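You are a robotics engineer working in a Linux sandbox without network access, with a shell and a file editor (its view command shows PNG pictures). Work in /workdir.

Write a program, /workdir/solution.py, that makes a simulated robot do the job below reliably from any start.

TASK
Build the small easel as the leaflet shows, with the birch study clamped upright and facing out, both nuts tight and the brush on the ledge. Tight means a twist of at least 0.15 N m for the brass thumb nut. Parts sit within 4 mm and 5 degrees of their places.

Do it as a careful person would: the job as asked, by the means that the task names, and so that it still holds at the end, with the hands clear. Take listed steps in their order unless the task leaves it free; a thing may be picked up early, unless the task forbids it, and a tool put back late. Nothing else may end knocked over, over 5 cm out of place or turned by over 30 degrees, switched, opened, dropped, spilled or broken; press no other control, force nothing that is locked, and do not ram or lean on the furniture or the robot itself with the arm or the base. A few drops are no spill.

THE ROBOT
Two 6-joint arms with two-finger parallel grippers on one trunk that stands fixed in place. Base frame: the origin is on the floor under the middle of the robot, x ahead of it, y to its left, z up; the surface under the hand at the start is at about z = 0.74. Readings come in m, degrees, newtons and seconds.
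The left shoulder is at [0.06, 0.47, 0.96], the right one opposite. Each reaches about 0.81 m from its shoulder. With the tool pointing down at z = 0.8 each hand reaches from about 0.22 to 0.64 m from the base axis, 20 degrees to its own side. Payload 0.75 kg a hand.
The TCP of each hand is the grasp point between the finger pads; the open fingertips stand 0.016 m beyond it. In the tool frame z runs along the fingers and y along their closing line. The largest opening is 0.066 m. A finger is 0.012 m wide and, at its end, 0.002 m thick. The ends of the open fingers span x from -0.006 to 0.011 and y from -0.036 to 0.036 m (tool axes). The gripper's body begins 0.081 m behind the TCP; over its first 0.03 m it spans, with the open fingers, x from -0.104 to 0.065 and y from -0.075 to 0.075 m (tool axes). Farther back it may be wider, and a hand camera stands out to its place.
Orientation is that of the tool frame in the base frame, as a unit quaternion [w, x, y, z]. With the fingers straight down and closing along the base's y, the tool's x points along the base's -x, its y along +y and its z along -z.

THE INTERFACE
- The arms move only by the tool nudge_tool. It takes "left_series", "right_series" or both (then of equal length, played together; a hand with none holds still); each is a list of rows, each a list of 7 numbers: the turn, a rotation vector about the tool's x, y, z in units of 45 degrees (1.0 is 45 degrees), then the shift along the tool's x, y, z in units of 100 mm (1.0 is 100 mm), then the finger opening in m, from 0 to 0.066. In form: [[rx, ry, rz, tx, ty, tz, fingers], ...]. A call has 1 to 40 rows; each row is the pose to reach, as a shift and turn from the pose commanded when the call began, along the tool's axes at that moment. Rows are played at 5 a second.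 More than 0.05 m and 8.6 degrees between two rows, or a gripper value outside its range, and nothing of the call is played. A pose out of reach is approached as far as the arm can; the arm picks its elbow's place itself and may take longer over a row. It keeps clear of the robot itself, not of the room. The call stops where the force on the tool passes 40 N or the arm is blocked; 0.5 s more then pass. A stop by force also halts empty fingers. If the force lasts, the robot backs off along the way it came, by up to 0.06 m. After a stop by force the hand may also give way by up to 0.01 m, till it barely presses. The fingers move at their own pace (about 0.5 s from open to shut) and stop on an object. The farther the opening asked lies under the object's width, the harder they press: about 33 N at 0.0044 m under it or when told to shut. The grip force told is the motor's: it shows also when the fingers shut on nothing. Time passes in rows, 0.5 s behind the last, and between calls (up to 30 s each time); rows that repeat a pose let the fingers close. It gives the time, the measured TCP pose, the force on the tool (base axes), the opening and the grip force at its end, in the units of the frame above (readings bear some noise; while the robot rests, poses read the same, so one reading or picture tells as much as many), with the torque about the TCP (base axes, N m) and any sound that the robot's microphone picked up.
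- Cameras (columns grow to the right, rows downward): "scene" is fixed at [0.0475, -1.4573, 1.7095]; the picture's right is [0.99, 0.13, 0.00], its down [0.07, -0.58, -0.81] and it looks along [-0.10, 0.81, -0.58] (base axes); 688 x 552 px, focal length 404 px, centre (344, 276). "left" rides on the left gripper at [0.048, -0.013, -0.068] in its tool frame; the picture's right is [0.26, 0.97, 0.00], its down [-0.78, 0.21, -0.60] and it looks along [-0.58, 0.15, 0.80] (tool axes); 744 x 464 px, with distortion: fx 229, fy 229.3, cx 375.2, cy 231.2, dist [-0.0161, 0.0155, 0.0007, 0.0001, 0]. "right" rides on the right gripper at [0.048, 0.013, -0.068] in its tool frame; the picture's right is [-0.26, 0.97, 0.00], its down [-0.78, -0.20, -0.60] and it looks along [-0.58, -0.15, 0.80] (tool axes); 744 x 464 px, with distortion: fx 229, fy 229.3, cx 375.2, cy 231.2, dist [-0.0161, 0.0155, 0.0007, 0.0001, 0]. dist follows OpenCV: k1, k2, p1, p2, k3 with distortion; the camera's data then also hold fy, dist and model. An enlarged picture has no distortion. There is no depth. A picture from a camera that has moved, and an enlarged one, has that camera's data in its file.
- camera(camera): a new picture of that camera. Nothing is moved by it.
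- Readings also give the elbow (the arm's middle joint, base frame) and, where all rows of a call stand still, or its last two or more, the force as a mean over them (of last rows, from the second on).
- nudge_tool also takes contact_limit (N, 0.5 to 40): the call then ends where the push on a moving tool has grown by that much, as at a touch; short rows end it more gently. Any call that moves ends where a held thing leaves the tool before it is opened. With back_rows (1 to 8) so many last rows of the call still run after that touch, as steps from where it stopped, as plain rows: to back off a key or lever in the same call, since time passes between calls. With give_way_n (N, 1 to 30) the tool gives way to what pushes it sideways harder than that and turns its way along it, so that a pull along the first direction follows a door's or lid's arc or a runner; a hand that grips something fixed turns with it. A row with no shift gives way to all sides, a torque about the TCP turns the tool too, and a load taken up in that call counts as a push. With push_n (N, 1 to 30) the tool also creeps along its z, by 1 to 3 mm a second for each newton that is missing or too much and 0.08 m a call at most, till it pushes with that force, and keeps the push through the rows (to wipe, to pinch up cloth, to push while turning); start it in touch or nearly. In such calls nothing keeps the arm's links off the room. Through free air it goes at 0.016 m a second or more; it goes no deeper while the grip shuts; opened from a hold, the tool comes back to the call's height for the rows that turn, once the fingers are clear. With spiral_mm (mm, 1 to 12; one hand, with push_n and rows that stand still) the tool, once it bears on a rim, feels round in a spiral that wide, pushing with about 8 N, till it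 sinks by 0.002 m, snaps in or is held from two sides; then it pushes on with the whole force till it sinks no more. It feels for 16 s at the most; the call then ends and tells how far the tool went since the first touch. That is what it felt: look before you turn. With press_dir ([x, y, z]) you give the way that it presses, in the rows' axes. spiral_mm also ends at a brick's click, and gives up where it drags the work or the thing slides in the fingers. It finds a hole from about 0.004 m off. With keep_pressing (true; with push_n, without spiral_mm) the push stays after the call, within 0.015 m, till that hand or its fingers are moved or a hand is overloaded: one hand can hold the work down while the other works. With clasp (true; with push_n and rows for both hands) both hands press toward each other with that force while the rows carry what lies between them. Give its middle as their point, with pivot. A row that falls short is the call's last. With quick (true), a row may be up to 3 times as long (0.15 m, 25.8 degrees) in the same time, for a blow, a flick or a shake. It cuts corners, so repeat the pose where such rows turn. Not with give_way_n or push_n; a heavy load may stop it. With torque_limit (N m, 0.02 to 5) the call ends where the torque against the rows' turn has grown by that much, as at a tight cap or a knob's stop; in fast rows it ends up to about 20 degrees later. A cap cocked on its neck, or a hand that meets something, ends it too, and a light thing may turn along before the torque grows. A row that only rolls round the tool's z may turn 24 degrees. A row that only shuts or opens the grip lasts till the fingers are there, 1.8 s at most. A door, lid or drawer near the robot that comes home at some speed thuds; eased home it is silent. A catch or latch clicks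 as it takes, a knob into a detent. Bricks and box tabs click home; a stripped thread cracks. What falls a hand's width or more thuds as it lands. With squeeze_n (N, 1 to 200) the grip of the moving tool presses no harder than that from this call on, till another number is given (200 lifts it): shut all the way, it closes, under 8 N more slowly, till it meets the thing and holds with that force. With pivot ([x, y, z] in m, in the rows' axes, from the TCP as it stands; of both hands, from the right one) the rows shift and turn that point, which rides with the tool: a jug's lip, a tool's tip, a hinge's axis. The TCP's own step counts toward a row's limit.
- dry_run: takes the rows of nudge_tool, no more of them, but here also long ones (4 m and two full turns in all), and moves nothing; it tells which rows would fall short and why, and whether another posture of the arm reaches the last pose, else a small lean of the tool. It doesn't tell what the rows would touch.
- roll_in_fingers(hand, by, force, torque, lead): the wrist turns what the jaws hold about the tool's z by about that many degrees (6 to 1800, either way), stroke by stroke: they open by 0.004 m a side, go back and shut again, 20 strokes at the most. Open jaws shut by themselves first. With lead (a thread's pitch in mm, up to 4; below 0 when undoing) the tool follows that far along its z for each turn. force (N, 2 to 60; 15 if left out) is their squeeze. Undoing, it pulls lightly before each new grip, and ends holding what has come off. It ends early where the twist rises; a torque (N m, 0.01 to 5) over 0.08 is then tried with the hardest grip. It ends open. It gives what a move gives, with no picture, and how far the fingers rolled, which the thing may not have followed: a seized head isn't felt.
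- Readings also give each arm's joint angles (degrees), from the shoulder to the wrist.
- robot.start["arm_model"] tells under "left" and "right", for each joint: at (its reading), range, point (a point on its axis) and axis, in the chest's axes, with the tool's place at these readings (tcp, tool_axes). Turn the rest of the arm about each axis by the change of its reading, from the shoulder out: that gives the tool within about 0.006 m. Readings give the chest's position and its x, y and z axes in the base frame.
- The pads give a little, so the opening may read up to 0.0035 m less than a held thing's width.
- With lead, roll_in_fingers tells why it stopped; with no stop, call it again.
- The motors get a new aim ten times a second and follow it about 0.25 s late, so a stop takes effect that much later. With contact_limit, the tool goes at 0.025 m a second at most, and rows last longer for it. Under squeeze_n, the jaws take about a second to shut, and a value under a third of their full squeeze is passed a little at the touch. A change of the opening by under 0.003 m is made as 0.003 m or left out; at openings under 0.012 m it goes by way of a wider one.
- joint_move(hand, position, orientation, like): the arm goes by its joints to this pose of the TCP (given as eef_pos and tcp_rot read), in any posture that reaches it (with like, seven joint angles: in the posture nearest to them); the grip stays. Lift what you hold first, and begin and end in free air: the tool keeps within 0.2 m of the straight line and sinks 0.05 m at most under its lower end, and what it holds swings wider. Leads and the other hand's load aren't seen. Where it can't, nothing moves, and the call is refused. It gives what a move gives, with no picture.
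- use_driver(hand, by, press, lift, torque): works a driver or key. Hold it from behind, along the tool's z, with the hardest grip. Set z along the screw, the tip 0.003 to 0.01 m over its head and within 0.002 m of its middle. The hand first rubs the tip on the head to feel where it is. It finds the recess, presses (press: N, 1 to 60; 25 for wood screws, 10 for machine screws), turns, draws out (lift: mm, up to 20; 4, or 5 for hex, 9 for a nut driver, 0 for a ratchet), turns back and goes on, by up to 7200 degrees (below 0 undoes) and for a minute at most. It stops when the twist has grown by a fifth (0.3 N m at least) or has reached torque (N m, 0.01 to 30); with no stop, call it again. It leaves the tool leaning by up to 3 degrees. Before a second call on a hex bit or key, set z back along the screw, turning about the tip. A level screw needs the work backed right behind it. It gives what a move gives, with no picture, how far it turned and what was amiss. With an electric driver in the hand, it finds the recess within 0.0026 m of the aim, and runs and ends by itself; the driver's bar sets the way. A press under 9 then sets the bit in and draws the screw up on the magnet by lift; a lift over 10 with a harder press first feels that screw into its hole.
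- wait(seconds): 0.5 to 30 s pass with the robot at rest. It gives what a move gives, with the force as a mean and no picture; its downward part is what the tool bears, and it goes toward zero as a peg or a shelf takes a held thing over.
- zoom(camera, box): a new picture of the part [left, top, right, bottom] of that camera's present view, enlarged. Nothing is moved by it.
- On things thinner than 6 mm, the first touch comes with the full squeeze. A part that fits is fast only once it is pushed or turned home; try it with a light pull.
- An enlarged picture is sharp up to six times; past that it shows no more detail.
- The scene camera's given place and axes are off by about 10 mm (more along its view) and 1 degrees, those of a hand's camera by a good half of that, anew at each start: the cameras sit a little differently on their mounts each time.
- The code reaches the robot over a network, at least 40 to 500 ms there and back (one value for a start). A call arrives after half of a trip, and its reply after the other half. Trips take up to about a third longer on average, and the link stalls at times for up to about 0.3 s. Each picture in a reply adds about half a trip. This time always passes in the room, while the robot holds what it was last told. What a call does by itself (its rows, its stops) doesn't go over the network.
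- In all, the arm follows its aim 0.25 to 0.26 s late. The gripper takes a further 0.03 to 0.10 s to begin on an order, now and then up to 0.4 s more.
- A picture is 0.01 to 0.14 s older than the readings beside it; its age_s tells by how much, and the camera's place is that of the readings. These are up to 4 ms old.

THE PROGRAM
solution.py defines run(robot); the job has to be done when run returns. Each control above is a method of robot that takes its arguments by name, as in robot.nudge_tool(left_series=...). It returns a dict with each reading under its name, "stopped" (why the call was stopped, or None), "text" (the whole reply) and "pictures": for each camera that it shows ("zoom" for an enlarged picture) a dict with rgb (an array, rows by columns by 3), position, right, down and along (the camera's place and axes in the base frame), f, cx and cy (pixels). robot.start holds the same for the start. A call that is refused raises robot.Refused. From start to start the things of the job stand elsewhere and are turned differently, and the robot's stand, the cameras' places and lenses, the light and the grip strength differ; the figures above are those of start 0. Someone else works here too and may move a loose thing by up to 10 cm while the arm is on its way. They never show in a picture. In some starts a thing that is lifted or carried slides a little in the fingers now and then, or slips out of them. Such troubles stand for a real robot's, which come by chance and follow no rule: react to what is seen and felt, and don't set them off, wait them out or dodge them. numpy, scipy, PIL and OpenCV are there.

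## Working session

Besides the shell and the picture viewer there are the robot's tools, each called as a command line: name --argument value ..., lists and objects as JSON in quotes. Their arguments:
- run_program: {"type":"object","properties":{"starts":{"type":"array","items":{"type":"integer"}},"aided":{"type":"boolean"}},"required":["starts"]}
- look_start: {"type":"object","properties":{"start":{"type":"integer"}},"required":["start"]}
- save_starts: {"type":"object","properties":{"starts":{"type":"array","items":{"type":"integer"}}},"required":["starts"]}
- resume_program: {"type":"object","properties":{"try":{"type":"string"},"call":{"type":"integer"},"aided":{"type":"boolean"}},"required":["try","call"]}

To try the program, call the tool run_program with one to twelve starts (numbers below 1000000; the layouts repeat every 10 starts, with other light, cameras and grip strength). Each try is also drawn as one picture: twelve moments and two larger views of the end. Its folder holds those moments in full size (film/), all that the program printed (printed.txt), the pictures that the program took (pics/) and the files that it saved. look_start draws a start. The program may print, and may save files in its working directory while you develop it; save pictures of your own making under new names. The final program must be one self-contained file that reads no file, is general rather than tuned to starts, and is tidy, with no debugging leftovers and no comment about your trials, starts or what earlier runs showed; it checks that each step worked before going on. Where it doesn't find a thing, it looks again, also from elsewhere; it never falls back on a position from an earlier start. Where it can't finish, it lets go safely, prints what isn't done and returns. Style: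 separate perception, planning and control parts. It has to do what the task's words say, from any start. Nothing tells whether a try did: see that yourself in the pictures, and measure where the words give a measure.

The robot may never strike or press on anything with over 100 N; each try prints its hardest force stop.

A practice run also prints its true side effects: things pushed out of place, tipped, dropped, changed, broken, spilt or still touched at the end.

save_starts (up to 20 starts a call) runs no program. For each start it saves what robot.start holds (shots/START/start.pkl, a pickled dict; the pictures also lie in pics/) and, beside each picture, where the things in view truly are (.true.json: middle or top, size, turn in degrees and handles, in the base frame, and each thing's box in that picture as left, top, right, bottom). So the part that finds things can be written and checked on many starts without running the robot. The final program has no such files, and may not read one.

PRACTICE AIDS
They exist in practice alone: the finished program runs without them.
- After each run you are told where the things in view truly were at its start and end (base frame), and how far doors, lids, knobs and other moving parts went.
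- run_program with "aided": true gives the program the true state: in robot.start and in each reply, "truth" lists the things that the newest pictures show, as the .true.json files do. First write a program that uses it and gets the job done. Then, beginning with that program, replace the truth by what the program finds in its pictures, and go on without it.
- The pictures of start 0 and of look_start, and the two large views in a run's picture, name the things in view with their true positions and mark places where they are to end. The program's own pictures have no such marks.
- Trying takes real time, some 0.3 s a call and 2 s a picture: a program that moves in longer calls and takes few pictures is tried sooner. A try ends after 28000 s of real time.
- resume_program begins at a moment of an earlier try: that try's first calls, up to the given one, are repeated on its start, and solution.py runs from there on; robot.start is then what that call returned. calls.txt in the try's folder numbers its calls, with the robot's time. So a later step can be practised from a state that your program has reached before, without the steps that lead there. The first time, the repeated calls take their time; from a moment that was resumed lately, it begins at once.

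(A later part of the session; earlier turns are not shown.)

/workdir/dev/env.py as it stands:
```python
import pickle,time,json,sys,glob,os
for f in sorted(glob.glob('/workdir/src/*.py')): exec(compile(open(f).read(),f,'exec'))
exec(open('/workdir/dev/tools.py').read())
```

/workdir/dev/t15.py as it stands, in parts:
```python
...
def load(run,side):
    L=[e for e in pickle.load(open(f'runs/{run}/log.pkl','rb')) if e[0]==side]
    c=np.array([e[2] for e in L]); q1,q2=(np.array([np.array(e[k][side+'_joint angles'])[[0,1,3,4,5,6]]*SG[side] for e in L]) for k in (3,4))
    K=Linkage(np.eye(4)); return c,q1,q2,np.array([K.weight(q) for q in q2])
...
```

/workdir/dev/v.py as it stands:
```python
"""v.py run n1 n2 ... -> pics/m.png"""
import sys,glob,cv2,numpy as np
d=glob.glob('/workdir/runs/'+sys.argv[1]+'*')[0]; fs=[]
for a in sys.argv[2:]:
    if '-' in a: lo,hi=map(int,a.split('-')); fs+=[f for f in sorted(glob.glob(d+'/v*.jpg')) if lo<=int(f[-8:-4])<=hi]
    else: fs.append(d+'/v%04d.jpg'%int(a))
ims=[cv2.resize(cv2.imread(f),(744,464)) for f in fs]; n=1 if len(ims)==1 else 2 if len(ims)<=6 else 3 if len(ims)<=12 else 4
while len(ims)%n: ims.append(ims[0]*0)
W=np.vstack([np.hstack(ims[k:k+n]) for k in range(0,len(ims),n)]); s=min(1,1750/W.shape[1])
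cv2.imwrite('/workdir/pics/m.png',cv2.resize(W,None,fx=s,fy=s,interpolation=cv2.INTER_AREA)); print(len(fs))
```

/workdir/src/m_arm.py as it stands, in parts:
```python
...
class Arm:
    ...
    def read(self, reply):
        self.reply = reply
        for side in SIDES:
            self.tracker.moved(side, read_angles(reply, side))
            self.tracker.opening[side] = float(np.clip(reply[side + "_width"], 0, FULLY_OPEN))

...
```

View /workdir/runs/031_start42/film.png

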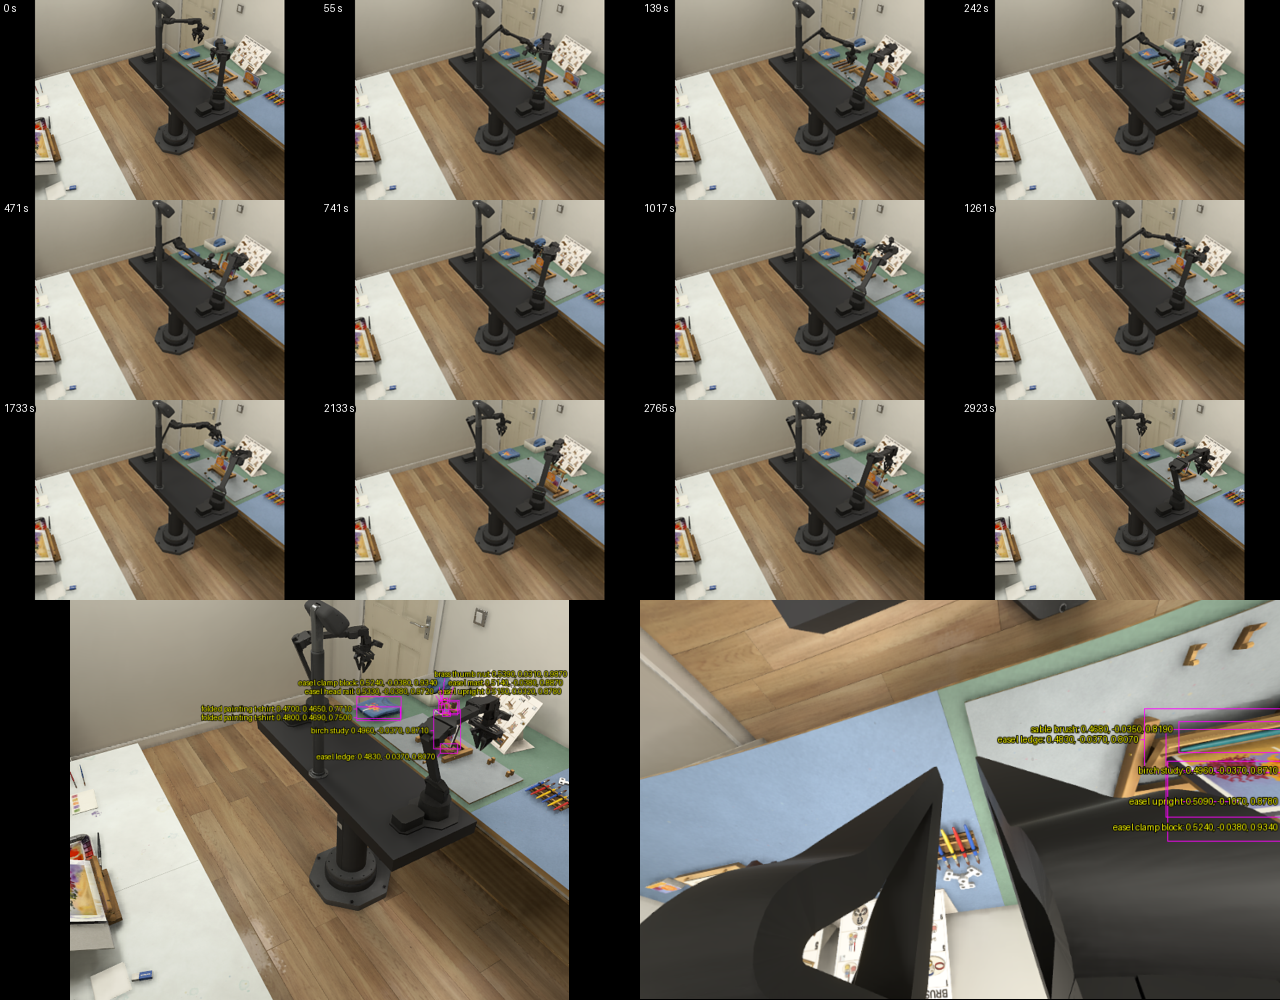

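```bash
cd /workdir; awk '$1>=910 && $1<=990' runs/031_start41/log.txt | grep -E "move.*contact" | cut -c1-130 | head -24; echo; awk '$1>=884 && $1<=925' runs/031_start47/log.txt | grep -E "move.*contact" | cut -c1-130; echo; awk '$1>=497 && $1<=525' runs/031_start41/log.txt | grep -E "move.*contact" | cut -c1-130;  echo ==46; awk '/STEP 7/{f=1} f' runs/031_start46/log.txt | cut -c1-170 | head -60
```

```text
 911  1747     move right 39mm contact  err [ 2.7 -4.5 -0. ] 1.4deg F [ -5.6 -11.8   3.2] w 23.7
 914  1750     move right 28mm contact  err [ 3.1 -5.2 -0.2] 1.8deg F [ -2.7 -11.6   4.1] w 23.7
 917  1752     move right 35mm contact  err [-0.7  2.3 -0. ] 0.8deg F [ -2.8 -10.2   0. ] w 23.7
 920  1755     move right 34mm contact  err [ 1.9 -0.5  0.2] 1.1deg F [ -2.9 -10.8   2.3] w 23.7
 923  1758     move right 19mm contact  err [-0.4  0.5 -0. ] 0.7deg F [ -3.  -11.4   1. ] w 23.7
 926  1761     move right 24mm contact  err [ 2.7 -1.4  0.3] 1.4deg F [ -4.2 -12.4   1.1] w 24.0
 929  1764     move right 40mm contact  err [  7.  -11.4  -0.5] 3.0deg F [-10.2 -23.3   6.6] w 25.2
 932  1767     move right 13mm contact  err [  5.4 -10.9  -0.1] 2.9deg F [ 2.6 -7.5  2.1] w 26.1
 937  1772     move right 50mm contact  err [-0.1  0.1  1. ] 0.3deg F [ 2.6  5.6 -1.5] w 39.3
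 947  1790     move right 22mm contact  err [ 2.8 -3.8 -0.4] 0.8deg F [-6.8 -6.6  4. ] w 23.7
 950  1792     move right 5mm contact  err [ 2.4 -4.7 -0.4] 1.9deg F [ 2.5 -0.9 -3.1] w 23.7
 953  1794     move right 5mm contact  err [ 2.4 -4.2 -0.4] 1.7deg F [ 2.2 -3.1 -2.9] w 24.0
 956  1797     move right 5mm contact  err [ 1.6 -2.6 -0.1] 1.2deg F [ 4.2 -1.3 -4.4] w 24.3
 959  1799     move right 3mm contact  err [ 1.5 -2.2 -0.2] 1.6deg F [ 5.1 -1.9 -2.7] w 24.6
 964  1805     move right 50mm contact  err [ 1.1 -0.1  0.7] 0.5deg F [ 2.4  1.9 -3.3] w 37.2
 975  1822     move right 5mm contact  err [ 2.  -3.5  0.2] 1.4deg F [ 3.9 -1.9 -3. ] w 23.7
 978  1824     move right 5mm contact  err [ 1.8 -3.1  0.2] 1.5deg F [ 5.2 -1.9 -4.3] w 23.7
 981  1826     move right 3mm contact  err [ 1.5 -2.3  0.1] 1.6deg F [ 3.5 -2.  -4.6] w 23.7
 984  1828     move right 3mm contact  err [ 0.5 -1.5  0.1] 1.6deg F [ 3.2 -3.2 -4.3] w 24.0
 987  1831     move right 2mm contact  err [ 0.6 -1.5  0.2] 2.1deg F [ 0.7 -3.4 -3. ] w 24.0

 884  1715     move left 13mm contact  err [-4.4 -4.6  0.3] 1.3deg F [ 0.1 -8.8 -5. ] w 23.7
 887  1718     move left 46mm contact  err [-5.2 -6.2  0.2] 1.6deg F [-0.6 -9.  -3.6] w 24.0
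 890  1721     move left 8mm contact  err [-4.  -5.   0.2] 2.1deg F [-3.7 -2.7  2.9] w 24.3
 893  1724     move left 12mm contact  err [-2.9 -3.1  0.5] 1.7deg F [-8.4  0.5  3.9] w 24.6
 896  1726     move left 5mm contact  err [-2.9 -3.2  0.4] 1.4deg F [-8.5 -0.7  4.1] w 25.0
 901  1732     move left 50mm contact  err [ 0.3 -0.2  0.6] 0.2deg F [ 1.6 -2.8 -2.9] w 38.1
 911  1749     move left 2mm contact  err [-0.7 -1.3  0.4] 1.2deg F [3.2 1.5 2.8] w 24.0
 914  1752     move left 2mm contact  err [-1.5 -1.9  0.3] 1.2deg F [ 1.3 -0.2  2.3] w 24.3
 917  1754     move left 2mm contact  err [-1.  -1.9  0.5] 1.7deg F [-1.8  0.7  1.8] w 24.3
 920  1757     move left 2mm contact  err [-0.9 -1.7  0.5] 1.3deg F [-1.1 -0.2  2.8] w 25.0
 923  1759     move left 2mm contact  err [-0.8 -1.8  0.3] 1.7deg F [-2.8 -0.5  3.8] w 25.0

 497   803     move right 13mm contact  err [-2.7  2.2  0.2] 1.0deg F [ 5.4 10.2 -3.4] w 23.7
 500   806     move right 42mm contact  err [-4.9  3.6  0.4] 1.9deg F [ 3.9 10.1 -2.7] w 24.0
 503   809     move right 23mm contact  err [-1.7  1.4  0.2] 1.6deg F [ 2.6  9.9 -3.1] w 24.0
 506   812     move right 25mm contact  err [-2.1  2.2  0.4] 1.4deg F [ 2.8  9.7 -2.4] w 24.0
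 509   815     move right 38mm contact  err [-2.4  1.1  0.3] 1.4deg F [ 2.1 10.3  0. ] w 23.7
 512   818     move right 25mm contact  err [-2.5  2.   0.5] 1.0deg F [ 1.   9.9 -0.8] w 23.7
 515   820     move right 26mm contact  err [-1.2  0.1  0.5] 0.9deg F [2.  9.6 0.3] w 23.7
 518   823     move right 35mm contact  err [-0.9  0.5  0.6] 1.4deg F [4.7 9.2 0.1] w 24.0
 523   829     move right 65mm contact  err [-0.1  0.5 -0.1] 0.4deg F [ 2.4  2.9 -1.8] w 36.9
==46
 272   361 STEP 7
 272   361 CHECKPOINT 272
 272   361 CHECKPOINT 272
 272   361 > find [base,study]
 272   361 PLAN study [right,pinch[  0. -15. 112.] z[ 0.2  0.8 -0.6] y[-1.   0.1 -0.1],seat 3.7] [ 23.  38.  70.  53.  57. -82.]
 272   361 > reach_for right study pinch[  0. -15. 112.] z[ 0.2  0.8 -0.6] y[-1.   0.1 -0.1]
 273   364     grip right 25.0 -> 25.1 0.0
 275   375     move right 196mm   err [ 1.8 -1.1  1. ] 0.6deg F [2.3 0.3 2.1] w 25.1
 275   375     grip right 25.0 -> 25.1 0.1
 276   376     move right 16mm   err [ 0.2 -0.   1. ] 0.1deg F [-6.  -0.5  0.6] w 25.1
 277   376     see 277 right base 0.90/197 study 0.90/439
 278   378     move right 31mm   err [-0.3  0.2  0.2] 0.4deg F [-9.2  0.6 -0.5] w 25.1
 279   378     see 279 right base 0.92/106 study 0.88/405
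 280   380     move right 20mm   err [0.9 0.2 0.5] 0.2deg F [-9.4 -1.1  1.8] w 25.1
 281   381     grip right 0.0 -> 13.3 32.7
 282   383     move right 55mm   err [-2.6  4.2 -1.8] 0.5deg F [ 1.1 -1.  -4.2] w 11.4
 283   383     see 283 right base 0.89/226 study 0.81/129
 283   383 TROUBLE the study has swung in the fingers
 285   389     move right 55mm contact  err [ 4.2  1.1 27.2] 2.4deg F [-4.4 -1.8 14.8] w 11.8
 285   389 > let_go right
 287   391     grip right 24.4 -> 24.4 0.1
 288   393     move right 50mm contact  err [ 0.8 -0.6 -0.3] 0.3deg F [ 9.4 -0.5 -0.3] w 24.4
 289   393     see 289 left base 0.98/78
 289   393 > find [base]
 289   393 CHECKPOINT 289
 289   393 > find [base,study]
 290   394     grip left 66.0 -> 65.9 0.0
 291   395     grip right 66.0 -> 66.0 0.0
 292   401     move left 188mm   err [-0.8  0.  -1.3] 0.4deg F [ 2.3 -3.7 -0.1] w 65.9
 293   401     see 293 left base 0.86/113 board 0.97/184 brush 1.00/20 nut 2 0.71/12 rail 0.89/95
 294   406     move right 118mm   err [0.5 0.6 0.3] 0.2deg F [ 1.3  1.2 -1.2] w 66.0
 295   406     see 295 right base 0.96/157 board 0.96/189 clamp 0.80/107 brush 0.78/23
 296   409     move right 128mm   err [-0.2  0.2  0.5] 0.2deg F [7.  4.5 0.8] w 66.0
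 298   409     see 297 right base 0.95/118 board 0.95/165 clamp 0.91/90 brush 1.00/18
 300   421     move left 242mm   err [ 0.5  0.9 -0. ] 0.8deg F [ 4.7 -3.   0.7] w 65.9
 301   421     see 301 left base 0.93/102 board 0.92/154 nut 1 0.63/13 rail 0.81/115
 302   425     move right 183mm   err [0.9 0.1 0.5] 0.2deg F [5.  4.1 1.4] w 66.0
 304   425     see 303 right base 0.75/61 board 0.75/149 clamp 0.82/101 brush 0.93/24 rail 0.87/62
 305   429     move left 110mm   err [ 0.2  0.8 -1.4] 0.4deg F [-3.   2.4 -1.3] w 65.9
 306   429     see 306 left base 0.95/136 board 0.95/147 clamp 0.89/20 brush 0.98/29 nut 1 0.61/17 rail 0.96/129
 307   433     move right 125mm   err [ 0.6 -0.2  0. ] 0.5deg F [4.6 3.9 1.1] w 66.0
 309   433     see 308 right base 0.84/27 board 0.97/182 clamp 0.94/61 brush 0.93/24
 310   437     move left 60mm   err [-0.4 -0.1  0.6] 0.1deg F [ 4.2 -3.3  0.1] w 65.9
 311   437     see 311 left base 0.90/162 board 0.95/243 nut 1 0.65/13 nut 2 0.76/13 rail 0.96/94
 312   441     move right 73mm   err [ 0.5 -0.7  0.8] 0.4deg F [-3.1 -2.2  0.2] w 66.0
 314   441     see 313 right base 0.83/114 board 0.97/198 clamp 0.94/82 brush 0.96/20
 316   445     move left 103mm   err [-0.3  0.5 -0.5] 0.3deg F [-2.4  1.2 -0.7] w 65.9
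 318   445     see 317 left base 0.87/91 board 0.96/159 nut 1 0.64/21 rail 0.83/111
 320   451     move right 81mm   err [-0.1  0.8  0. ] 0.4deg F [3.7 3.1 1. ] w 66.0
 322   451     see 321 right base 0.73/42 board 0.84/188 clamp 0.84/77 brush 0.93/22
 324   456     move left 47mm   err [-0.7  1.3 -0.5] 0.4deg F [-3.7  2.3 -0.5] w 65.9
 326   456     see 325 left board 0.92/176 BAD-nut 1 0.55/15 nut 2 0.82/13 rail 0.83/90
 328   464     move right 173mm   err [ 0.1  0.4 -0.2] 0.2deg F [-0.2 -0.2  1.5] w 66.0
 330   464     see 329 right base 0.95/150 board 0.94/198 clamp 0.83/47
 333   464     see 333 right study 0.72/202/s0.09
 333   464 PLAN study [right,pinch[  0. -30.  70.] z[ 0.   0.5 -0.9] y[-1. -0. -0.],seat 2.4] [ 26.  51.  47.  32.  79. -67.]
 333   464 > reach_for right study pinch[  0. -30.  70.] z[ 0.   0.5 -0.9] y[-1. -0. -0.]
 334   471     grip right 25.0 -> 24.8 0.0
 335   478     move right 254mm   err [0.2 0.1 0.2] 0.2deg F [ 3.3  0.4 -0.7] w 24.8
 335   478     grip right 25.0 -> 24.8 0.0
```

```bash
cd /workdir; awk '$1>=335 && $1<=362' runs/031_start46/log.txt | cut -c1-150 | head -30; python dev/v.py 031_start46 279 283 333 337; grep -h "PLAN study" runs/031_start4*/log.txt runs/030_start3*/log.txt | cut -c11-150
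```

```text
 335   478     move right 254mm   err [0.2 0.1 0.2] 0.2deg F [ 3.3  0.4 -0.7] w 24.8
 335   478     grip right 25.0 -> 24.8 0.0
 336   478     see 336 right base 0.84/127 study 0.71/273
 337   480     move right 49mm   err [ 0.7 -0.4 -0.6] 0.4deg F [ 0.2 -0.3  1.1] w 24.8
 338   480     see 338 right base 0.81/110 BAD-study 0.64/231
 338   480 > visit study
 338   480 > watch right [ 0.3 -0.2  0.8] [study]
 338   480 > watch left [ 0.3 -0.2  0.8] [study]
 340   498     move left 603mm   err [-0.   2.  -2.9] 0.6deg F [-0.2  4.3  0.9] w 65.9
 341   498     see 341 left base 0.61/20 BAD-study 0.67/315/s0.02
 341   498 TROUBLE the study is not where it was
 342   498     see 342 left base 0.73/268
 342   498 > find [base]
 342   498 CHECKPOINT 342
 342   498 > find [base,study]
 343   500     grip right 66.0 -> 65.7 0.1
 345   511     move left 266mm   err [0.1 0.7 2.3] 0.3deg F [ 0.7 -0.5 -1.9] w 65.9
 346   511     see 346 left base 0.93/114 board 0.86/232 clamp 0.85/90 brush 0.71/20
 347   516     move left 212mm   err [-0.1  1.   1.4] 0.3deg F [ 2.5 -3.1 -0.5] w 65.9
 348   516     see 348 left base 0.82/69 board 0.94/126 brush 1.00/30 nut 1 0.62/14 nut 2 0.65/18 rail 0.89/131
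 349   522     move right 324mm   err [-0.1  0.7 -0.1] 0.2deg F [-4.6 -1.7 -1.1] w 65.7
 351   522     see 350 right base 0.91/100 board 0.94/173 clamp 0.83/69 nut 1 0.74/16 rail 0.94/20
 352   525     move right 129mm   err [-0.2 -0.2 -0.8] 0.4deg F [-4.6 -3.3 -1.1] w 65.7
 353   525     see 353 right base 0.97/112 board 0.94/203 clamp 0.92/110 brush 1.00/27 nut 2 0.87/14 rail 0.94/47
 354   529     move right 179mm   err [-0.4  0.4 -0.6] 0.1deg F [4.2 2.9 0.9] w 65.7
 355   529     see 355 right base 0.73/44 board 0.90/200 clamp 0.85/91 brush 0.96/18 rail 0.87/54
 356   534     move left 139mm   err [ 0.1 -0.8 -0.6] 0.1deg F [-2.1  2.5 -1.1] w 65.9
 357   534     see 357 left base 0.93/99 board 0.93/149 nut 1 0.65/12 BAD-nut 2 0.54/13 rail 0.90/98
 358   538     move right 41mm   err [-0.1  0.5  0.2] 0.1deg F [3.6 2.7 0.5] w 65.7
 360   538     see 359 right base 0.91/46 board 0.90/209 clamp 0.86/74 brush 0.87/14
 PLAN study [right,pinch[  0. -30.  70.] z[ 0.   0.3 -0.9] y[-1. -0. -0.],seat 1.9] [ 22.  34.  75.  23.  74. -74.]
 PLAN study [right,pinch[  0.  -28.3  70.6] z[-0.   0.3 -0.9] y[-1. -0.  0.],seat 1.0] [ 21.  34.  74.  24.  75. -74.]
 PLAN study [right,pinch[  0. -30.  70.] z[ 0.   0.6 -0.8] y[-1. -0. -0.],seat 1.9] [ 22.  26.  97.  49.  60. -90.]
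 PLAN study [right,pinch[  0.1 -30.4  70. ] z[ 0.   0.6 -0.8] y[-1.  0. -0.],seat 1.0] [ 23.  26.  96.  48.  60. -89.]
 PLAN study [right,pinch[  0. -30.  70.] z[ 0.   0.5 -0.9] y[-1. -0. -0.],seat 1.9] [ 24.  36.  75.  34.  70. -76.]
 PLAN study [right,pinch[ -0.1 -31.   69.6] z[ 0.   0.5 -0.9] y[-1.  0. -0.],seat 1.1] [ 24.  36.  76.  34.  69. -76.]
 PLAN study [right,pinch[  0. -30.  70.] z[ 0.   0.5 -0.9] y[-1. -0. -0.],seat 1.9] [ 29.  40.  67.  33.  70. -70.]
 PLAN study [right,pinch[  0.  -29.8  70.5] z[-0.   0.5 -0.9] y[-1. -0.  0.],seat 1.0] [ 29.  40.  67.  33.  70. -70.]
 PLAN study [right,pinch[  0. -30.  70.] z[ 0.   0.5 -0.9] y[-1. -0. -0.],seat 1.9] [ 28.  38.  70.  34.  69. -71.]
 PLAN study [right,pinch[  0.3 -28.5  70. ] z[ 0.   0.5 -0.9] y[-1. -0. -0.],seat 1.0] [ 29.  38.  70.  33.  69. -71.]
 PLAN study [right,pinch[  0. -30.  70.] z[ 0.   0.9 -0.5] y[-1. -0. -0.],seat 1.8] [  10.   26.  109.   71.   66. -118.]
 PLAN study [right,pinch[ -0.1 -28.8  70.2] z[ 0.   0.9 -0.5] y[-1.  0. -0.],seat 1.0] [   9.   26.  111.   72.   66. -121.]
 PLAN study [right,pinch[  0. -15. 112.] z[ 0.2  0.8 -0.6] y[-1.   0.1 -0.1],seat 3.7] [ 23.  38.  70.  53.  57. -82.]
 PLAN study [right,pinch[  0. -30.  70.] z[ 0.   0.5 -0.9] y[-1. -0. -0.],seat 2.4] [ 26.  51.  47.  32.  79. -67.]
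 PLAN study [right,pinch[  0. -30.  70.] z[ 0.   0.6 -0.8] y[-1. -0. -0.],seat 1.9] [ 22.  27.  97.  49.  60. -91.]
 PLAN study [right,pinch[  0.2 -27.2  67.5] z[ 0.   0.6 -0.8] y[-1.  0. -0.],seat 1.0] [ 22.  27.  96.  48.  60. -90.]
 PLAN study [right,pinch[  0. -30.  70.] z[ 0.   0.5 -0.9] y[-1. -0. -0.],seat 1.9] [ 29.  38.  70.  34.  69. -71.]
 PLAN study [right,pinch[  0.4 -28.8  70.2] z[-0.   0.5 -0.9] y[-1. -0.  0.],seat 1.0] [ 30.  39.  69.  33.  70. -70.]
 PLAN study [right,pinch[  0. -30.  70.] z[ 0.   0.9 -0.5] y[-1. -0. -0.],seat 1.8] [  17.   29.  104.   75.   63. -114.]
 PLAN study [right,pinch[  0.  -29.7  70.2] z[ 0.   0.9 -0.5] y[-1.  0. -0.],seat 1.0] [  17.   29.  106.   77.   62. -116.]
 PLAN study [right,pinch[  0. -30.  70.] z[ 0.   0.3 -0.9] y[-1. -0. -0.],seat 1.9] [ 22.  34.  75.  23.  75. -74.]
 PLAN study [right,pinch[ -0.3 -29.1  70.2] z[-0.   0.3 -0.9] y[-1.  0.  0.],seat 1.0] [ 22.  34.  75.  24.  75. -74.]
 PLAN study [right,pinch[  0. -30.  70.] z[ 0.   0.6 -0.8] y[-1. -0. -0.],seat 1.9] [ 22.  26.  97.  49.  60. -91.]
 PLAN study [right,pinch[ -0.  -30.5  70.1] z[-0.   0.6 -0.8] y[-1.  0.  0.],seat 1.0] [ 22.  26.  96.  49.  60. -90.]
 PLAN study [right,pinch[  0. -30.  70.] z[ 0.   0.5 -0.9] y[-1. -0. -0.],seat 1.9] [ 24.  36.  75.  34.  70. -76.]
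 PLAN study [right,pinch[ -0.3 -29.7  69. ] z[-0.   0.5 -0.9] y[-1. -0. -0.],seat 1.0] [ 24.  36.  75.  34.  70. -77.]
 PLAN study [right,pinch[  0. -30.  70.] z[ 0.   0.5 -0.9] y[-1. -0. -0.],seat 1.9] [ 29.  40.  67.  33.  70. -70.]
 PLAN study [right,pinch[ -0.  -30.1  70. ] z[-0.   0.5 -0.9] y[-1. -0.  0.],seat 1.0] [ 29.  40.  67.  33.  71. -70.]
 PLAN study [right,pinch[  0. -30.  70.] z[ 0.   0.5 -0.9] y[-1. -0. -0.],seat 1.9] [ 28.  38.  70.  34.  69. -71.]
 PLAN study [right,pinch[ -0.1 -32.1  69.6] z[-0.   0.5 -0.9] y[-1. -0.  0.],seat 1.0] [ 29.  39.  69.  35.  69. -70.]
 PLAN study [right,pinch[  0. -30.  70.] z[ 0.   0.6 -0.8] y[1. 0. 0.],seat 1.9] [ 15.  22. 103.  48.  62.  83.]
 PLAN study [right,pinch[  0.  -30.   69.9] z[-0.   0.6 -0.8] y[ 1.  0. -0.],seat 1.0] [ 15.  23. 103.  48.  63.  83.]
 PLAN study [right,pinch[  0. -15. 112.] z[ 0.2  0.8 -0.6] y[-1.   0.1 -0.1],seat 3.7] [ 23.  38.  70.  53.  57. -82.]
 PLAN study [right,pinch[  0.4 -16.4 112. ] z[-0.   0.8 -0.7] y[-1. -0.  0.],seat 1.4] [ 21.  48.  54.  52.  74. -77.]
 PLAN study [right,pinch[  0. -30.  70.] z[ 0.   0.9 -0.5] y[-1. -0. -0.],seat 1.9] [  16.   29.  105.   75.   63. -115.]
 PLAN study [right,pinch[  0.1 -29.9  70.4] z[ 0.   0.9 -0.5] y[-1.  0. -0.],seat 1.0] [  16.   29.  106.   76.   62. -116.]
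 PLAN study [right,pinch[  0. -30.  70.] z[ 0.   0.5 -0.9] y[-1. -0. -0.],seat 1.9] [ 29.  38.  71.  34.  69. -71.]
 PLAN study [right,pinch[  0.1 -29.4  72.1] z[-0.   0.5 -0.9] y[-1. -0.  0.],seat 1.0] [ 29.  39.  69.  34.  71. -70.]
 PLAN study [right,pinch[  0. -30.  70.] z[ 0.   0.6 -0.8] y[1. 0. 0.],seat 1.9] [22. 26. 97. 49. 60. 88.]
 PLAN study [right,pinch[ -0.  -29.8  70.5] z[-0.   0.6 -0.8] y[ 1. -0. -0.],seat 1.0] [22. 26. 97. 49. 61. 89.][ WARN:0@0.018] global loadsave.cpp:275 findDecoder imread_('/workdir/runs/031_start46/v0337.jpg'): can't open/read file: check file path/integrity
Traceback (most recent call last):
  File "/workdir/dev/v.py", line 7, in <module>
    ims=[cv2.resize(cv2.imread(f),(744,464)) for f in fs]; n=1 if len(ims)==1 else 2 if len(ims)<=6 else 3 if len(ims)<=12 else 4
         ~~~~~~~~~~^^^^^^^^^^^^^^^^^^^^^^^^^
cv2.error: OpenCV(4.12.0) /io/opencv/modules/imgproc/src/resize.cpp:4208: error: (-215:Assertion failed) !ssize.empty() in function 'resize'
```

View /workdir/pics/m.png

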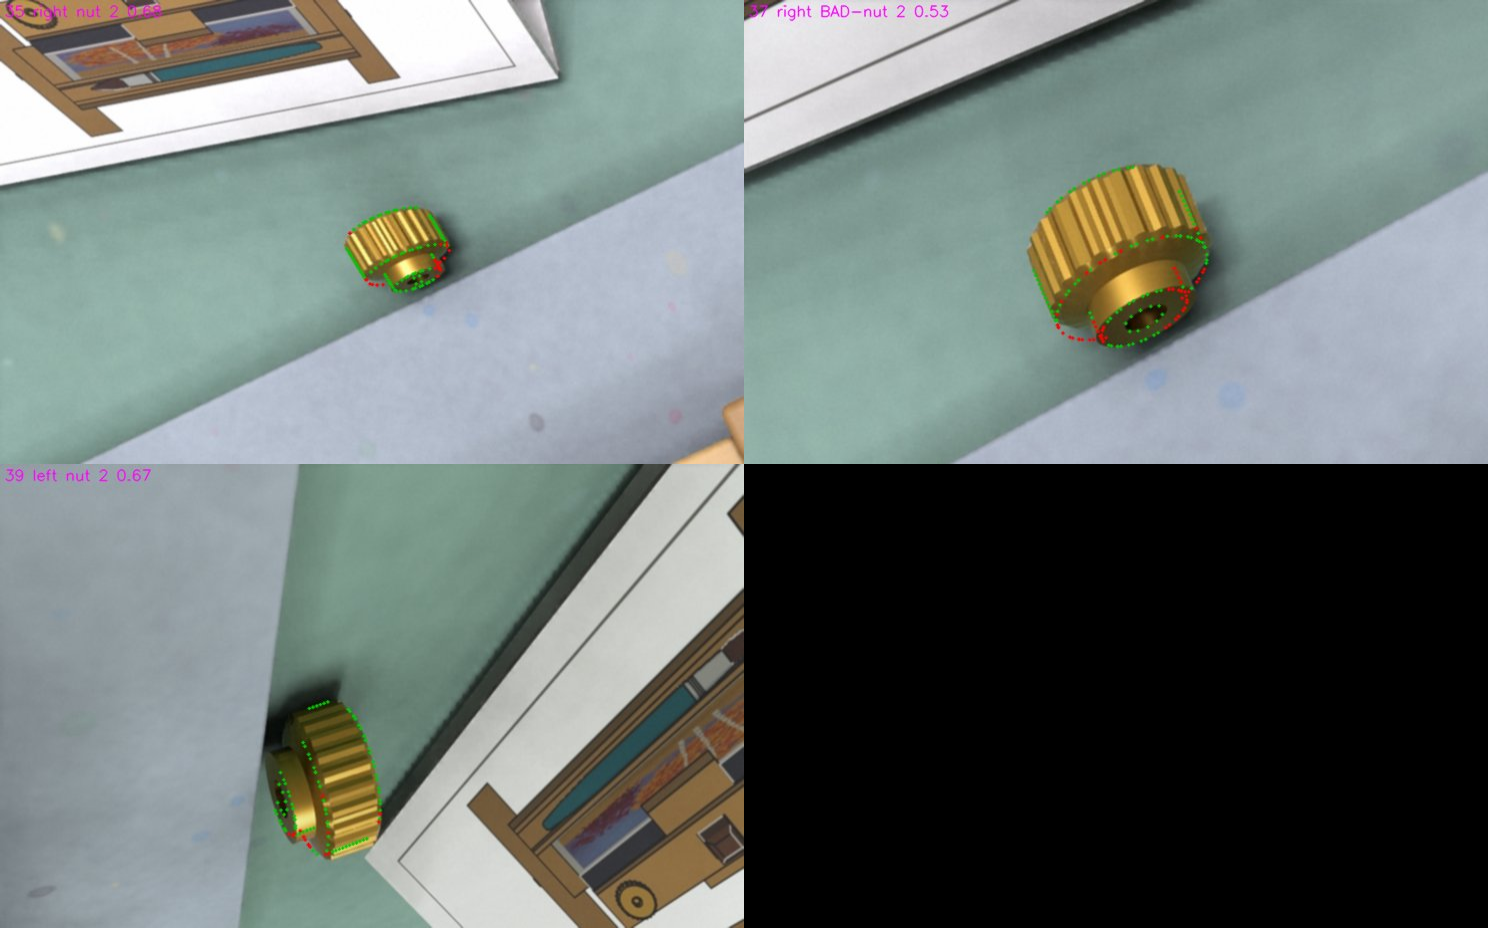

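```bash
cd /workdir; python dev/v.py 031_start46 279 283 295 333; python - <<'E'
exec(open('/workdir/dev/env.py').read())
np.set_printoptions(precision=3,suppress=True)
import pickle
for run in ('031_start46',):
  for n in (283,289):
    d=pickle.load(open(f'/workdir/runs/{run}/v{n:04d}.pkl','rb')); print(n,type(d[-1]))
E
grep -n -A12 "PLAN study" runs/030_start36/log.txt | cut -c1-170 | head -20
```

```text
4
283 <class 'bytes'>
289 <class 'bytes'>
387: 260   508 PLAN study [right,pinch[  0. -15. 112.] z[ 0.2  0.8 -0.6] y[-1.   0.1 -0.1],seat 3.7] [ 23.  38.  70.  53.  57. -82.]
388- 260   508 > reach_for right study pinch[  0. -15. 112.] z[ 0.2  0.8 -0.6] y[-1.   0.1 -0.1]
389- 261   512     grip right 25.0 -> 25.1 0.0
390- 262   516     move right 259mm   err [ 0.1 -0.2 -0. ] 0.2deg F [-9.4 -0.3 -0.1] w 25.1
391- 262   516     grip right 25.0 -> 25.1 0.0
392- 263   518     move right 15mm   err [ 0.7 -0.   0.1] 0.1deg F [-8.8 -0.6  1.1] w 25.1
393- 264   518     see 264 right base 0.89/213 study 0.92/424
394- 265   520     move right 30mm   err [ 0.7 -0.4  1.9] 0.4deg F [-8.2  0.6  0.7] w 25.1
395- 266   521     move right 2mm   err [0.2 0.9 0.1] 0.4deg F [ 9.2 -0.2 -1.7] w 25.1
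396- 267   521     see 267 right base 0.89/85 study 0.92/370
397- 268   524     move right 20mm   err [ 0.1 -0.6  1.5] 0.3deg F [-7.6 -1.1  0.7] w 25.1
398- 269   525     move right 2mm   err [ 0.6 -0.1  1.4] 0.5deg F [-0.1 -0.6  0.7] w 25.1
399- 270   526     move right 2mm   err [ 1.2  1.  -0.1] 0.2deg F [-8.6  0.1  0.3] w 25.1
--
406: 274   531 PLAN study [right,pinch[  0.4 -16.4 112. ] z[-0.   0.8 -0.7] y[-1. -0.  0.],seat 1.4] [ 21.  48.  54.  52.  74. -77.]
407- 274   531 > park left
408- 275   539     move left 513mm   err [0.5 0.6 0.1] 0.2deg F [ 2.3 -1.1  0.8] w 29.8
409- 276   544     move right 243mm   err [ 0.3 -0.4 -3. ] 0.4deg F [-2.5 -0.5 -1.3] w 11.4
410- 276   544 > watch left [ 0.5 -0.1  0.8] [study,ledge] [[ 548.  -118.   930.7],[ 553.9 -118.   962.2],[ 555.  -156.   962.4]]
411- 277   550     move left 501mm   err [ 0.4 -0.1  0.6] 0.3deg F [-2.4  5.7 -0.4] w 29.8
```

View /workdir/pics/m.png

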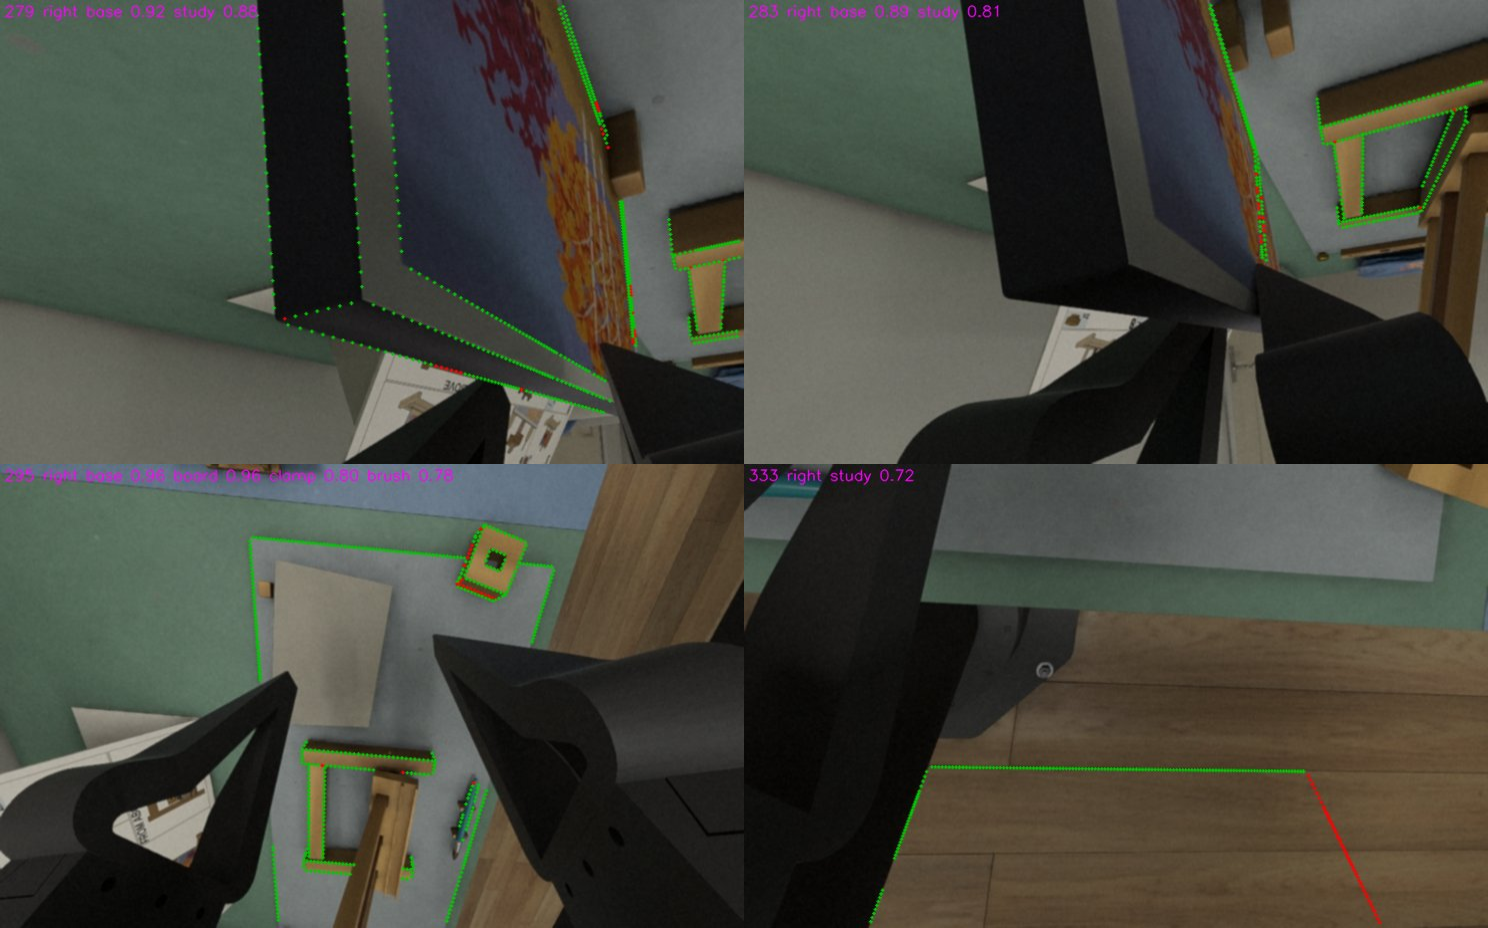

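```bash
cd /workdir; grep -n -B9 -A7 "did not come up" runs/031_start41/log.txt | cut -d- -f2- | cut -c1-165 | grep -v CHECKP | head -60
```

```text
  36    51     see 36 left nut 1 0.87/144
  37    53     move left 11mm   err [-0.3  0.4 -1.9] 0.1deg F [ 5.5 -5.7 -2.9] w 36.9
  38    55     move left 29mm   err [ 0.4 -0.2 -0. ] 0.2deg F [-5.2  5.   1.1] w 36.9
  39    55     see 39 left base 0.64/21 nut 1 0.83/127
  40    57     move left 20mm   err [-0.6  1.1 -0. ] 0.3deg F [-5.3  4.6  1.6] w 36.9
  41    58     grip left 0.0 -> 23.4 33.1
  42    61    ! nudge_tool stopped in row 6 (left hand): the held thing left the tool; the commanded pose is now the measured one
  42    61 > resume
  44    62     move left 55mm  STOPPED err [-0.2 -0.3 -0.9] 0.3deg F [-3.1  2.4 -0.2] w 0.0
53:  44    62 TROUBLE the nut 1 did not come up
  45    64 > let_go left
  47    66     grip left 8.0 -> 8.1 0.0
  48    68     move left 50mm contact  err [-0.3 -0.1  0.1] 0.3deg F [ 5.6 -5.7 -0.8] w 8.1
  49    68     see 49 left base 0.79/287
  49    68 > find [base]
  49    68 > find [base,nut 1]
-
 692  1249     move left 30mm   err [-2.1  0.7 -1.5] 0.7deg F [-4.   1.9  0. ] w 36.9
 693  1250     move left 3mm   err [-1.2  0.9 -1.4] 0.5deg F [ 3.4 -1.2 -1.6] w 36.9
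 694  1252     move left 2mm   err [0.5 0.4 0.4] 0.2deg F [-0.7  0.7 -2.1] w 36.9
 695  1252     see 695 left nut 2 0.84/115
 696  1253     move left 21mm   err [0.1 0.6 0.2] 0.2deg F [-1.6  0.6  2.3] w 36.9
 697  1255     grip left 0.0 -> 24.0 34.0
 698  1257    ! nudge_tool stopped in row 6 (left hand): the held thing left the tool; the commanded pose is now the measured one
 698  1257 > resume
 700  1259     move left 55mm  STOPPED err [ 0.3 -0.3 -3.8] 0.2deg F [-0.7  1.  -0.5] w 0.0
1073: 700  1259 TROUBLE the nut 2 did not come up
 701  1260 > let_go left
 703  1262     grip left 8.0 -> 8.1 0.0
 704  1264     move left 50mm contact  err [-0.  -0.5 -0.2] 0.2deg F [ 0.9 -0.6 -1.9] w 8.1
 706  1264     see 706 right base 0.96/274
 706  1264 > find [base]
 706  1264 > find [base,nut 2]
-
 737  1329     move right 28mm   err [-0.5 -0.1  0. ] 0.1deg F [-0.8  0.5  1.1] w 36.9
 738  1329     see 738 right nut 2 0.84/122
 739  1331     move right 20mm   err [-0.6 -1.3 -2.9] 0.3deg F [0.3 3.  1.1] w 36.9
 740  1332     move right 3mm   err [0.2 0.6 1.4] 0.2deg F [ 0.4  0.4 -2.8] w 36.9
 741  1333     move right 2mm   err [0.3 0.4 1. ] 0.1deg F [ 4.9  6.5 -2.4] w 36.9
 742  1334     grip right 0.0 -> 24.0 33.7
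 743  1337    ! nudge_tool stopped in row 7 (right hand): the held thing left the tool; the commanded pose is now the measured one
 743  1337 > resume
 745  1338     move right 55mm  STOPPED err [ 1.7 -0.1  2.8] 0.5deg F [2.5 2.6 0.4] w 0.0
1133: 745  1338 TROUBLE the nut 2 did not come up
 746  1340 > let_go right
 748  1342     grip right 8.0 -> 8.1 0.1
 749  1344     move right 50mm contact  err [0.7 0.6 1.5] 0.1deg F [ 0.5  0.9 -2.2] w 8.1
 751  1344     see 751 right base 0.75/140
 751  1344 > find [base]
 751  1344 > find [base,nut 2]
```

```bash
cd /workdir; awk '/STEP 1$/{f=1} /STEP 3/{f=0} f' runs/031_start43/log.txt | grep -v CHECKP | cut -c1-150 | head -48; echo; awk '/STEP 9/{f=1} f' runs/031_start42/log.txt | grep -E "offs|lower|TROUBLE|PLAN" | cut -c1-150 | head -24
```

```text
  33    45 STEP 1
  33    45 > visit nut 1
  33    45 > watch left [0.7 0.1 0.8] [nut 1]
  34    50     move left 281mm   err [-0.1 -0.6  1. ] 0.3deg F [-5.9  2.   2. ] w 65.9
  35    50     see 35 left nut 1 0.81/142
  35    50 > find [base,nut 1]
  35    50 PLAN nut 1 [left,pinch[-0.9  0.5  9.5] z[ 0.5 -0.3 -0.8] y[0.5 0.9 0. ],lay 1.7] [ -64.   37.  105.   61.   40. -117.]
  35    50 > reach_for left nut 1 pinch[-0.9  0.5  9.5] z[ 0.5 -0.3 -0.8] y[0.5 0.9 0. ]
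  36    53     grip left 37.2 -> 37.0 0.1
  37    56     move left 59mm   err [-1.2  0.  -0.9] 0.4deg F [ 2.2  0.  -3.4] w 37.0
  37    56     grip left 37.2 -> 37.0 0.1
  38    56     see 38 left BAD-nut 1 0.00/144/s0.00
  38    56 > visit nut 1
  38    56 > watch left [0.7 0.1 0.8] [nut 1]
  39    58     move left 32mm   err [-0.4 -0.1  0.1] 0.2deg F [-6.6  2.6  1.2] w 37.0
  40    58     see 40 left BAD-nut 1 0.00/141/s0.00
  40    58 > watch right [0.7 0.1 0.8] [nut 1]
  41    62     move right 306mm   err [-0.4  1.5  0.6] 0.2deg F [-5.5 -3.4  1.6] w 65.9
  42    62     see 42 right base 0.85/56 BAD-nut 1 0.00/133/s0.00
  42    62 TROUBLE the nut 1 is not where it was
  43    62     see 43 left base 0.84/167
  43    62 > find [base]
  43    62 > find [base,nut 1]
  44    64     grip left 66.0 -> 65.9 0.1
  45    71     move left 282mm   err [-0.3 -0.8 -0.4] 0.1deg F [-1.1  1.7 -0.5] w 65.9
  47    71     see 46 left base 0.90/129 board 0.98/138 ledge 0.91/264 upright 1 0.99/104 upright 2 1.00/88 brush 1.00/34 mast 1.00/118 nut 2 0.67/15 
  47    71     see 47 left nut 1 0.86/104
  47    71 PLAN nut 1 None None
  47    71 > visit nut 1
  47    71 > watch left [0.6 0.1 0.8] [nut 1]
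  48    77     move left 267mm   err [ 0.1 -1.1  1.8] 0.3deg F [ 0.4 -0.7  1.1] w 65.9
  49    77     see 49 left base 0.64/67 nut 1 0.76/134
  49    77 TROUBLE there is no way to handle the nut 1
  50    77     see 50 left base 0.84/129
  50    77 > find [base]
  50    77 > find [base,nut 1]
  50    77 PLAN nut 1 None None
  50    77 > visit nut 1
  50    77 > watch left [0.6 0.1 0.8] [nut 1]
  51    80     move left 10mm   err [-1.4  0.7 -2.6] 0.5deg F [-2.7  0.4  1.4] w 65.9
  52    80     see 52 left base 0.62/60/s0.14 nut 1 0.78/131
  52    80 TROUBLE there is no way to handle the nut 1
  53    80     see 53 left base 0.75/132
  53    80 > find [base]
  53    80 > find [base,nut 1]
  53    80 PLAN nut 1 None None
  53    80 > visit nut 1
  53    80 > watch left [0.6 0.1 0.8] [nut 1]

 395   631 PLAN clamp [right,pinch[0. 0. 9.] z[-0.3  0.  -1. ] y[ 0. -1. -0.],hand over 2.2] [  54.   22.   77.   26.   66. -126.]
 404   646 PLAN clamp [right,pinch[-0.5 -0.1  9.5] z[-0.3  0.  -1. ] y[-0. -1. -0.],hand over 2.3] [ 39.  32.  90.  81.  59. -57.]
 419   677 PLAN clamp [left,pinch[-0.1  0.2  8.6] z[-0.  1. -0.] y[ 1.  0. -0.],seat 1.3] [ -32.   56.   63. -106.   63.  -68.]
 424   702   * clamp offs [ -2.6  -1.9 107.6] turn [ 0.2 -0.7  0.6] doubt 0.51 pinch [-0.1  0.2  8.6] z [-0.2 57.3 -0.4]
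 430   707   * clamp offs [ 1.1  0.  87. ] turn [-0.1 -0.3  0.2] doubt 0.45 pinch [-0.2  0.2  8.5] z [-0.3 57.3 -0.3]
 430   707 > lower 0.0735
 433   710   * clamp offs [-0.1 -1.2 72.8] turn [-0.3 -0.  -0.3] doubt 0.68 pinch [-0.1  0.3  8.6] z [-0.3 57.3 -0.1]
 433   710 > lower 0.0480
 436   713   * clamp offs [-0.2 -0.5 48.7] turn [ 0.1 -0.2 -0.3] doubt 0.47 pinch [-0.2  0.2  8.5] z [-0.5 57.3 -0.1]
 436   713 > lower 0.0225
 439   716   * clamp offs [-0.1 -0.8 23. ] turn [ 0.2 -0.2 -0.2] doubt 0.47 pinch [-0.2  0.2  8.5] z [-0.5 57.3 -0.1]
 439   716 > lower -0.0030
 442   719   * clamp offs [-0.1 -0.7 15.9] turn [ 1.8  0.3 -0.1] doubt 0.48 pinch [-0.2  0.2  8.4] z [-0.4 57.3 -0.2]
 442   719 > lower -0.0030
 445   722   * clamp offs [-0.1 -0.6 16. ] turn [ 1.8  0.4 -0.1] doubt 0.47 pinch [-0.2  0.2  8.5] z [-0.4 57.3 -0.1]
 449   732   * clamp offs [-0.2  0.9 98.6] turn [ 0.2 -0.1  0.2] doubt 0.55 pinch [-0.2  0.3  8.5] z [-0.4 57.3 -0.2]
 453   736   * clamp offs [ 0.9  0.2 86.1] turn [ 0.  -0.   0.1] doubt 0.48 pinch [-0.1  0.3  8.4] z [-0.4 57.3 -0.1]
 453   736 > lower 0.0735
 456   738   * clamp offs [-0.  -0.5 73. ] turn [-0.1 -0.1 -0.1] doubt 0.70 pinch [-0.2  0.1  8.7] z [-0.5 57.3 -0. ]
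 456   738 > lower 0.0480
 459   741   * clamp offs [-0.2 -0.3 49.2] turn [-0.1 -0.1 -0.1] doubt 0.31 pinch [-0.2  0.3  8.4] z [-0.4 57.3 -0.1]
 459   741 > lower 0.0225
 462   744   * clamp offs [-0.2 -0.5 22.2] turn [ 0.  -0.2  0.2] doubt 0.34 pinch [-0.1  0.2  8.5] z [-0.4 57.3 -0.2]
 462   744 > lower -0.0030
```

```bash
cd /workdir; awk '$1>=439 && $1<=446' runs/031_start42/log.txt | cut -c1-150; grep -E "PLAN (clamp|rail)" runs/031_start42/log.txt | cut -c1-150 | tail -n +4| awk 'NR<4 || NR>8'; grep -E "  = " runs/031_start42/log.txt | awk '$1>380 && $1<400'; python dev/v.py 031_start42 441 442
```

```text
 439   716     see 439 right base 1.00/16 mast 0.75/131 clamp 0.65/269
 439   716   * clamp offs [-0.1 -0.8 23. ] turn [ 0.2 -0.2 -0.2] doubt 0.47 pinch [-0.2  0.2  8.5] z [-0.5 57.3 -0.1]
 439   716 > lower -0.0030
 440   719     move left 26mm contact  err [ 3.7 -0.7 17.9] 1.8deg F [ 2.  -0.1  9.8] w 54.8
 441   719     see 441 left base 0.93/67 mast 0.73/153 clamp 0.70/165
 442   719     see 442 right base 1.00/17 mast 0.76/136 clamp 0.70/243
 442   719   * clamp offs [-0.1 -0.7 15.9] turn [ 1.8  0.3 -0.1] doubt 0.48 pinch [-0.2  0.2  8.4] z [-0.4 57.3 -0.2]
 442   719 > lower -0.0030
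 443   722     move left 18mm contact  err [ 3.9 -0.5 18.2] 1.9deg F [ 2.4 -0.9 10.3] w 54.8
 444   722     see 444 left base 0.93/68 mast 0.71/152 clamp 0.71/162
 445   722     see 445 right base 0.89/18 mast 0.75/134 clamp 0.70/244
 445   722   * clamp offs [-0.1 -0.6 16. ] turn [ 1.8  0.4 -0.1] doubt 0.47 pinch [-0.2  0.2  8.5] z [-0.4 57.3 -0.1]
 446   726     move left 78mm contact  err [0.3 0.1 1.5] 0.3deg F [ 1.3 -1.5 -2.3] w 54.8
 446   726 > watch right [ 0.5 -0.   1. ] [clamp,mast] [[525.2 -11.3 934.4],[532.8 -11.5 969.1],[ 540.4  -11.6 1003.8],[ 548.   -11.8 1038.5]]
 497   784 PLAN clamp [left,pinch[-0.1  0.3  8.3] z[-0.  1. -0.] y[1. 0. 0.],seat 1.5] [ -31.   57.   62. -105.   64.  -69.]
 575   879 PLAN clamp [left,pinch[-0.2  0.2  8.4] z[-0.  1. -0.] y[1. 0. 0.],seat 1.4] [ -31.   56.   62. -106.   63.  -68.]
 654   976 PLAN clamp [left,pinch[-0.3 -0.   8.4] z[-0.  1. -0.] y[ 1.  0. -0.],seat 1.3] [ -31.   56.   63. -106.   63.  -69.]
1101  1514 PLAN clamp [left,pinch[-0.1  0.1 11.1] z[0. 1. 0.] y[ 1. -0. -0.],seat 1.3] [ -31.   57.   62. -107.   64.  -68.]
1173  1600 PLAN rail [left,pinch[0.  0.  7.5] z[ 0. -0. -1.] y[-1. -0.  0.],hand over 0.8] [ -30.   41.   86. -140.   89. -131.]
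1182  1616 PLAN rail [left,pinch[ 0.  -0.3  6.8] z[-0. -0. -1.] y[-1.  0.  0.],hand over 0.7] [-41.  13.  93. -27.  40. -47.]
1195  1636 PLAN rail [right,pinch[  0.  -49.8   6.5] z[-0.   1.  -0.2] y[1. 0. 0.],seat 0.1] [21. 42. 75. 90. 68. 75.]
1257  1712 PLAN rail [right,pinch[  0.1 -49.7   6.4] z[-0.   1.  -0.3] y[ 1.  0. -0.],seat 0.1] [21. 40. 74. 82. 67. 81.]
1319  1786 PLAN rail [right,pinch[  0.  -49.8   6.2] z[-0.   0.9 -0.4] y[ 1.  0. -0.],hand over 0.6] [ 41.  26.  65.  52.  44. 100.]
1336  1815 PLAN rail [left,pinch[-0.2 24.3  6.8] z[-0.  -1.  -0.2] y[ 1.  0. -0.],seat 0.1] [-29.  49.  61. -89.  62.  96.]
1397  1894 PLAN rail [left,pinch[-0.  24.2  6.7] z[ 0.  -1.  -0.2] y[ 1.  0. -0.],seat 0.1] [-29.  49.  61. -89.  62.  96.]
 395   631   =  study [0.7 0.1 0.9] [ 0.1  1.6 -0.6]
 395   631   =  ledge [0.6 0.1 0.8] [-0.1 -0.3 -0.2]
 395   631   =  upright 1 [-0.4  0.3  0.8] [0.2 1.7 0.2]
 395   631   =  upright 2 [1.3 0.3 0.2] [-0.3 -1.8  1.3]
 395   631   =  mast [-1.2 -0.6  0.6] [0.  1.8 0.4]
2
```

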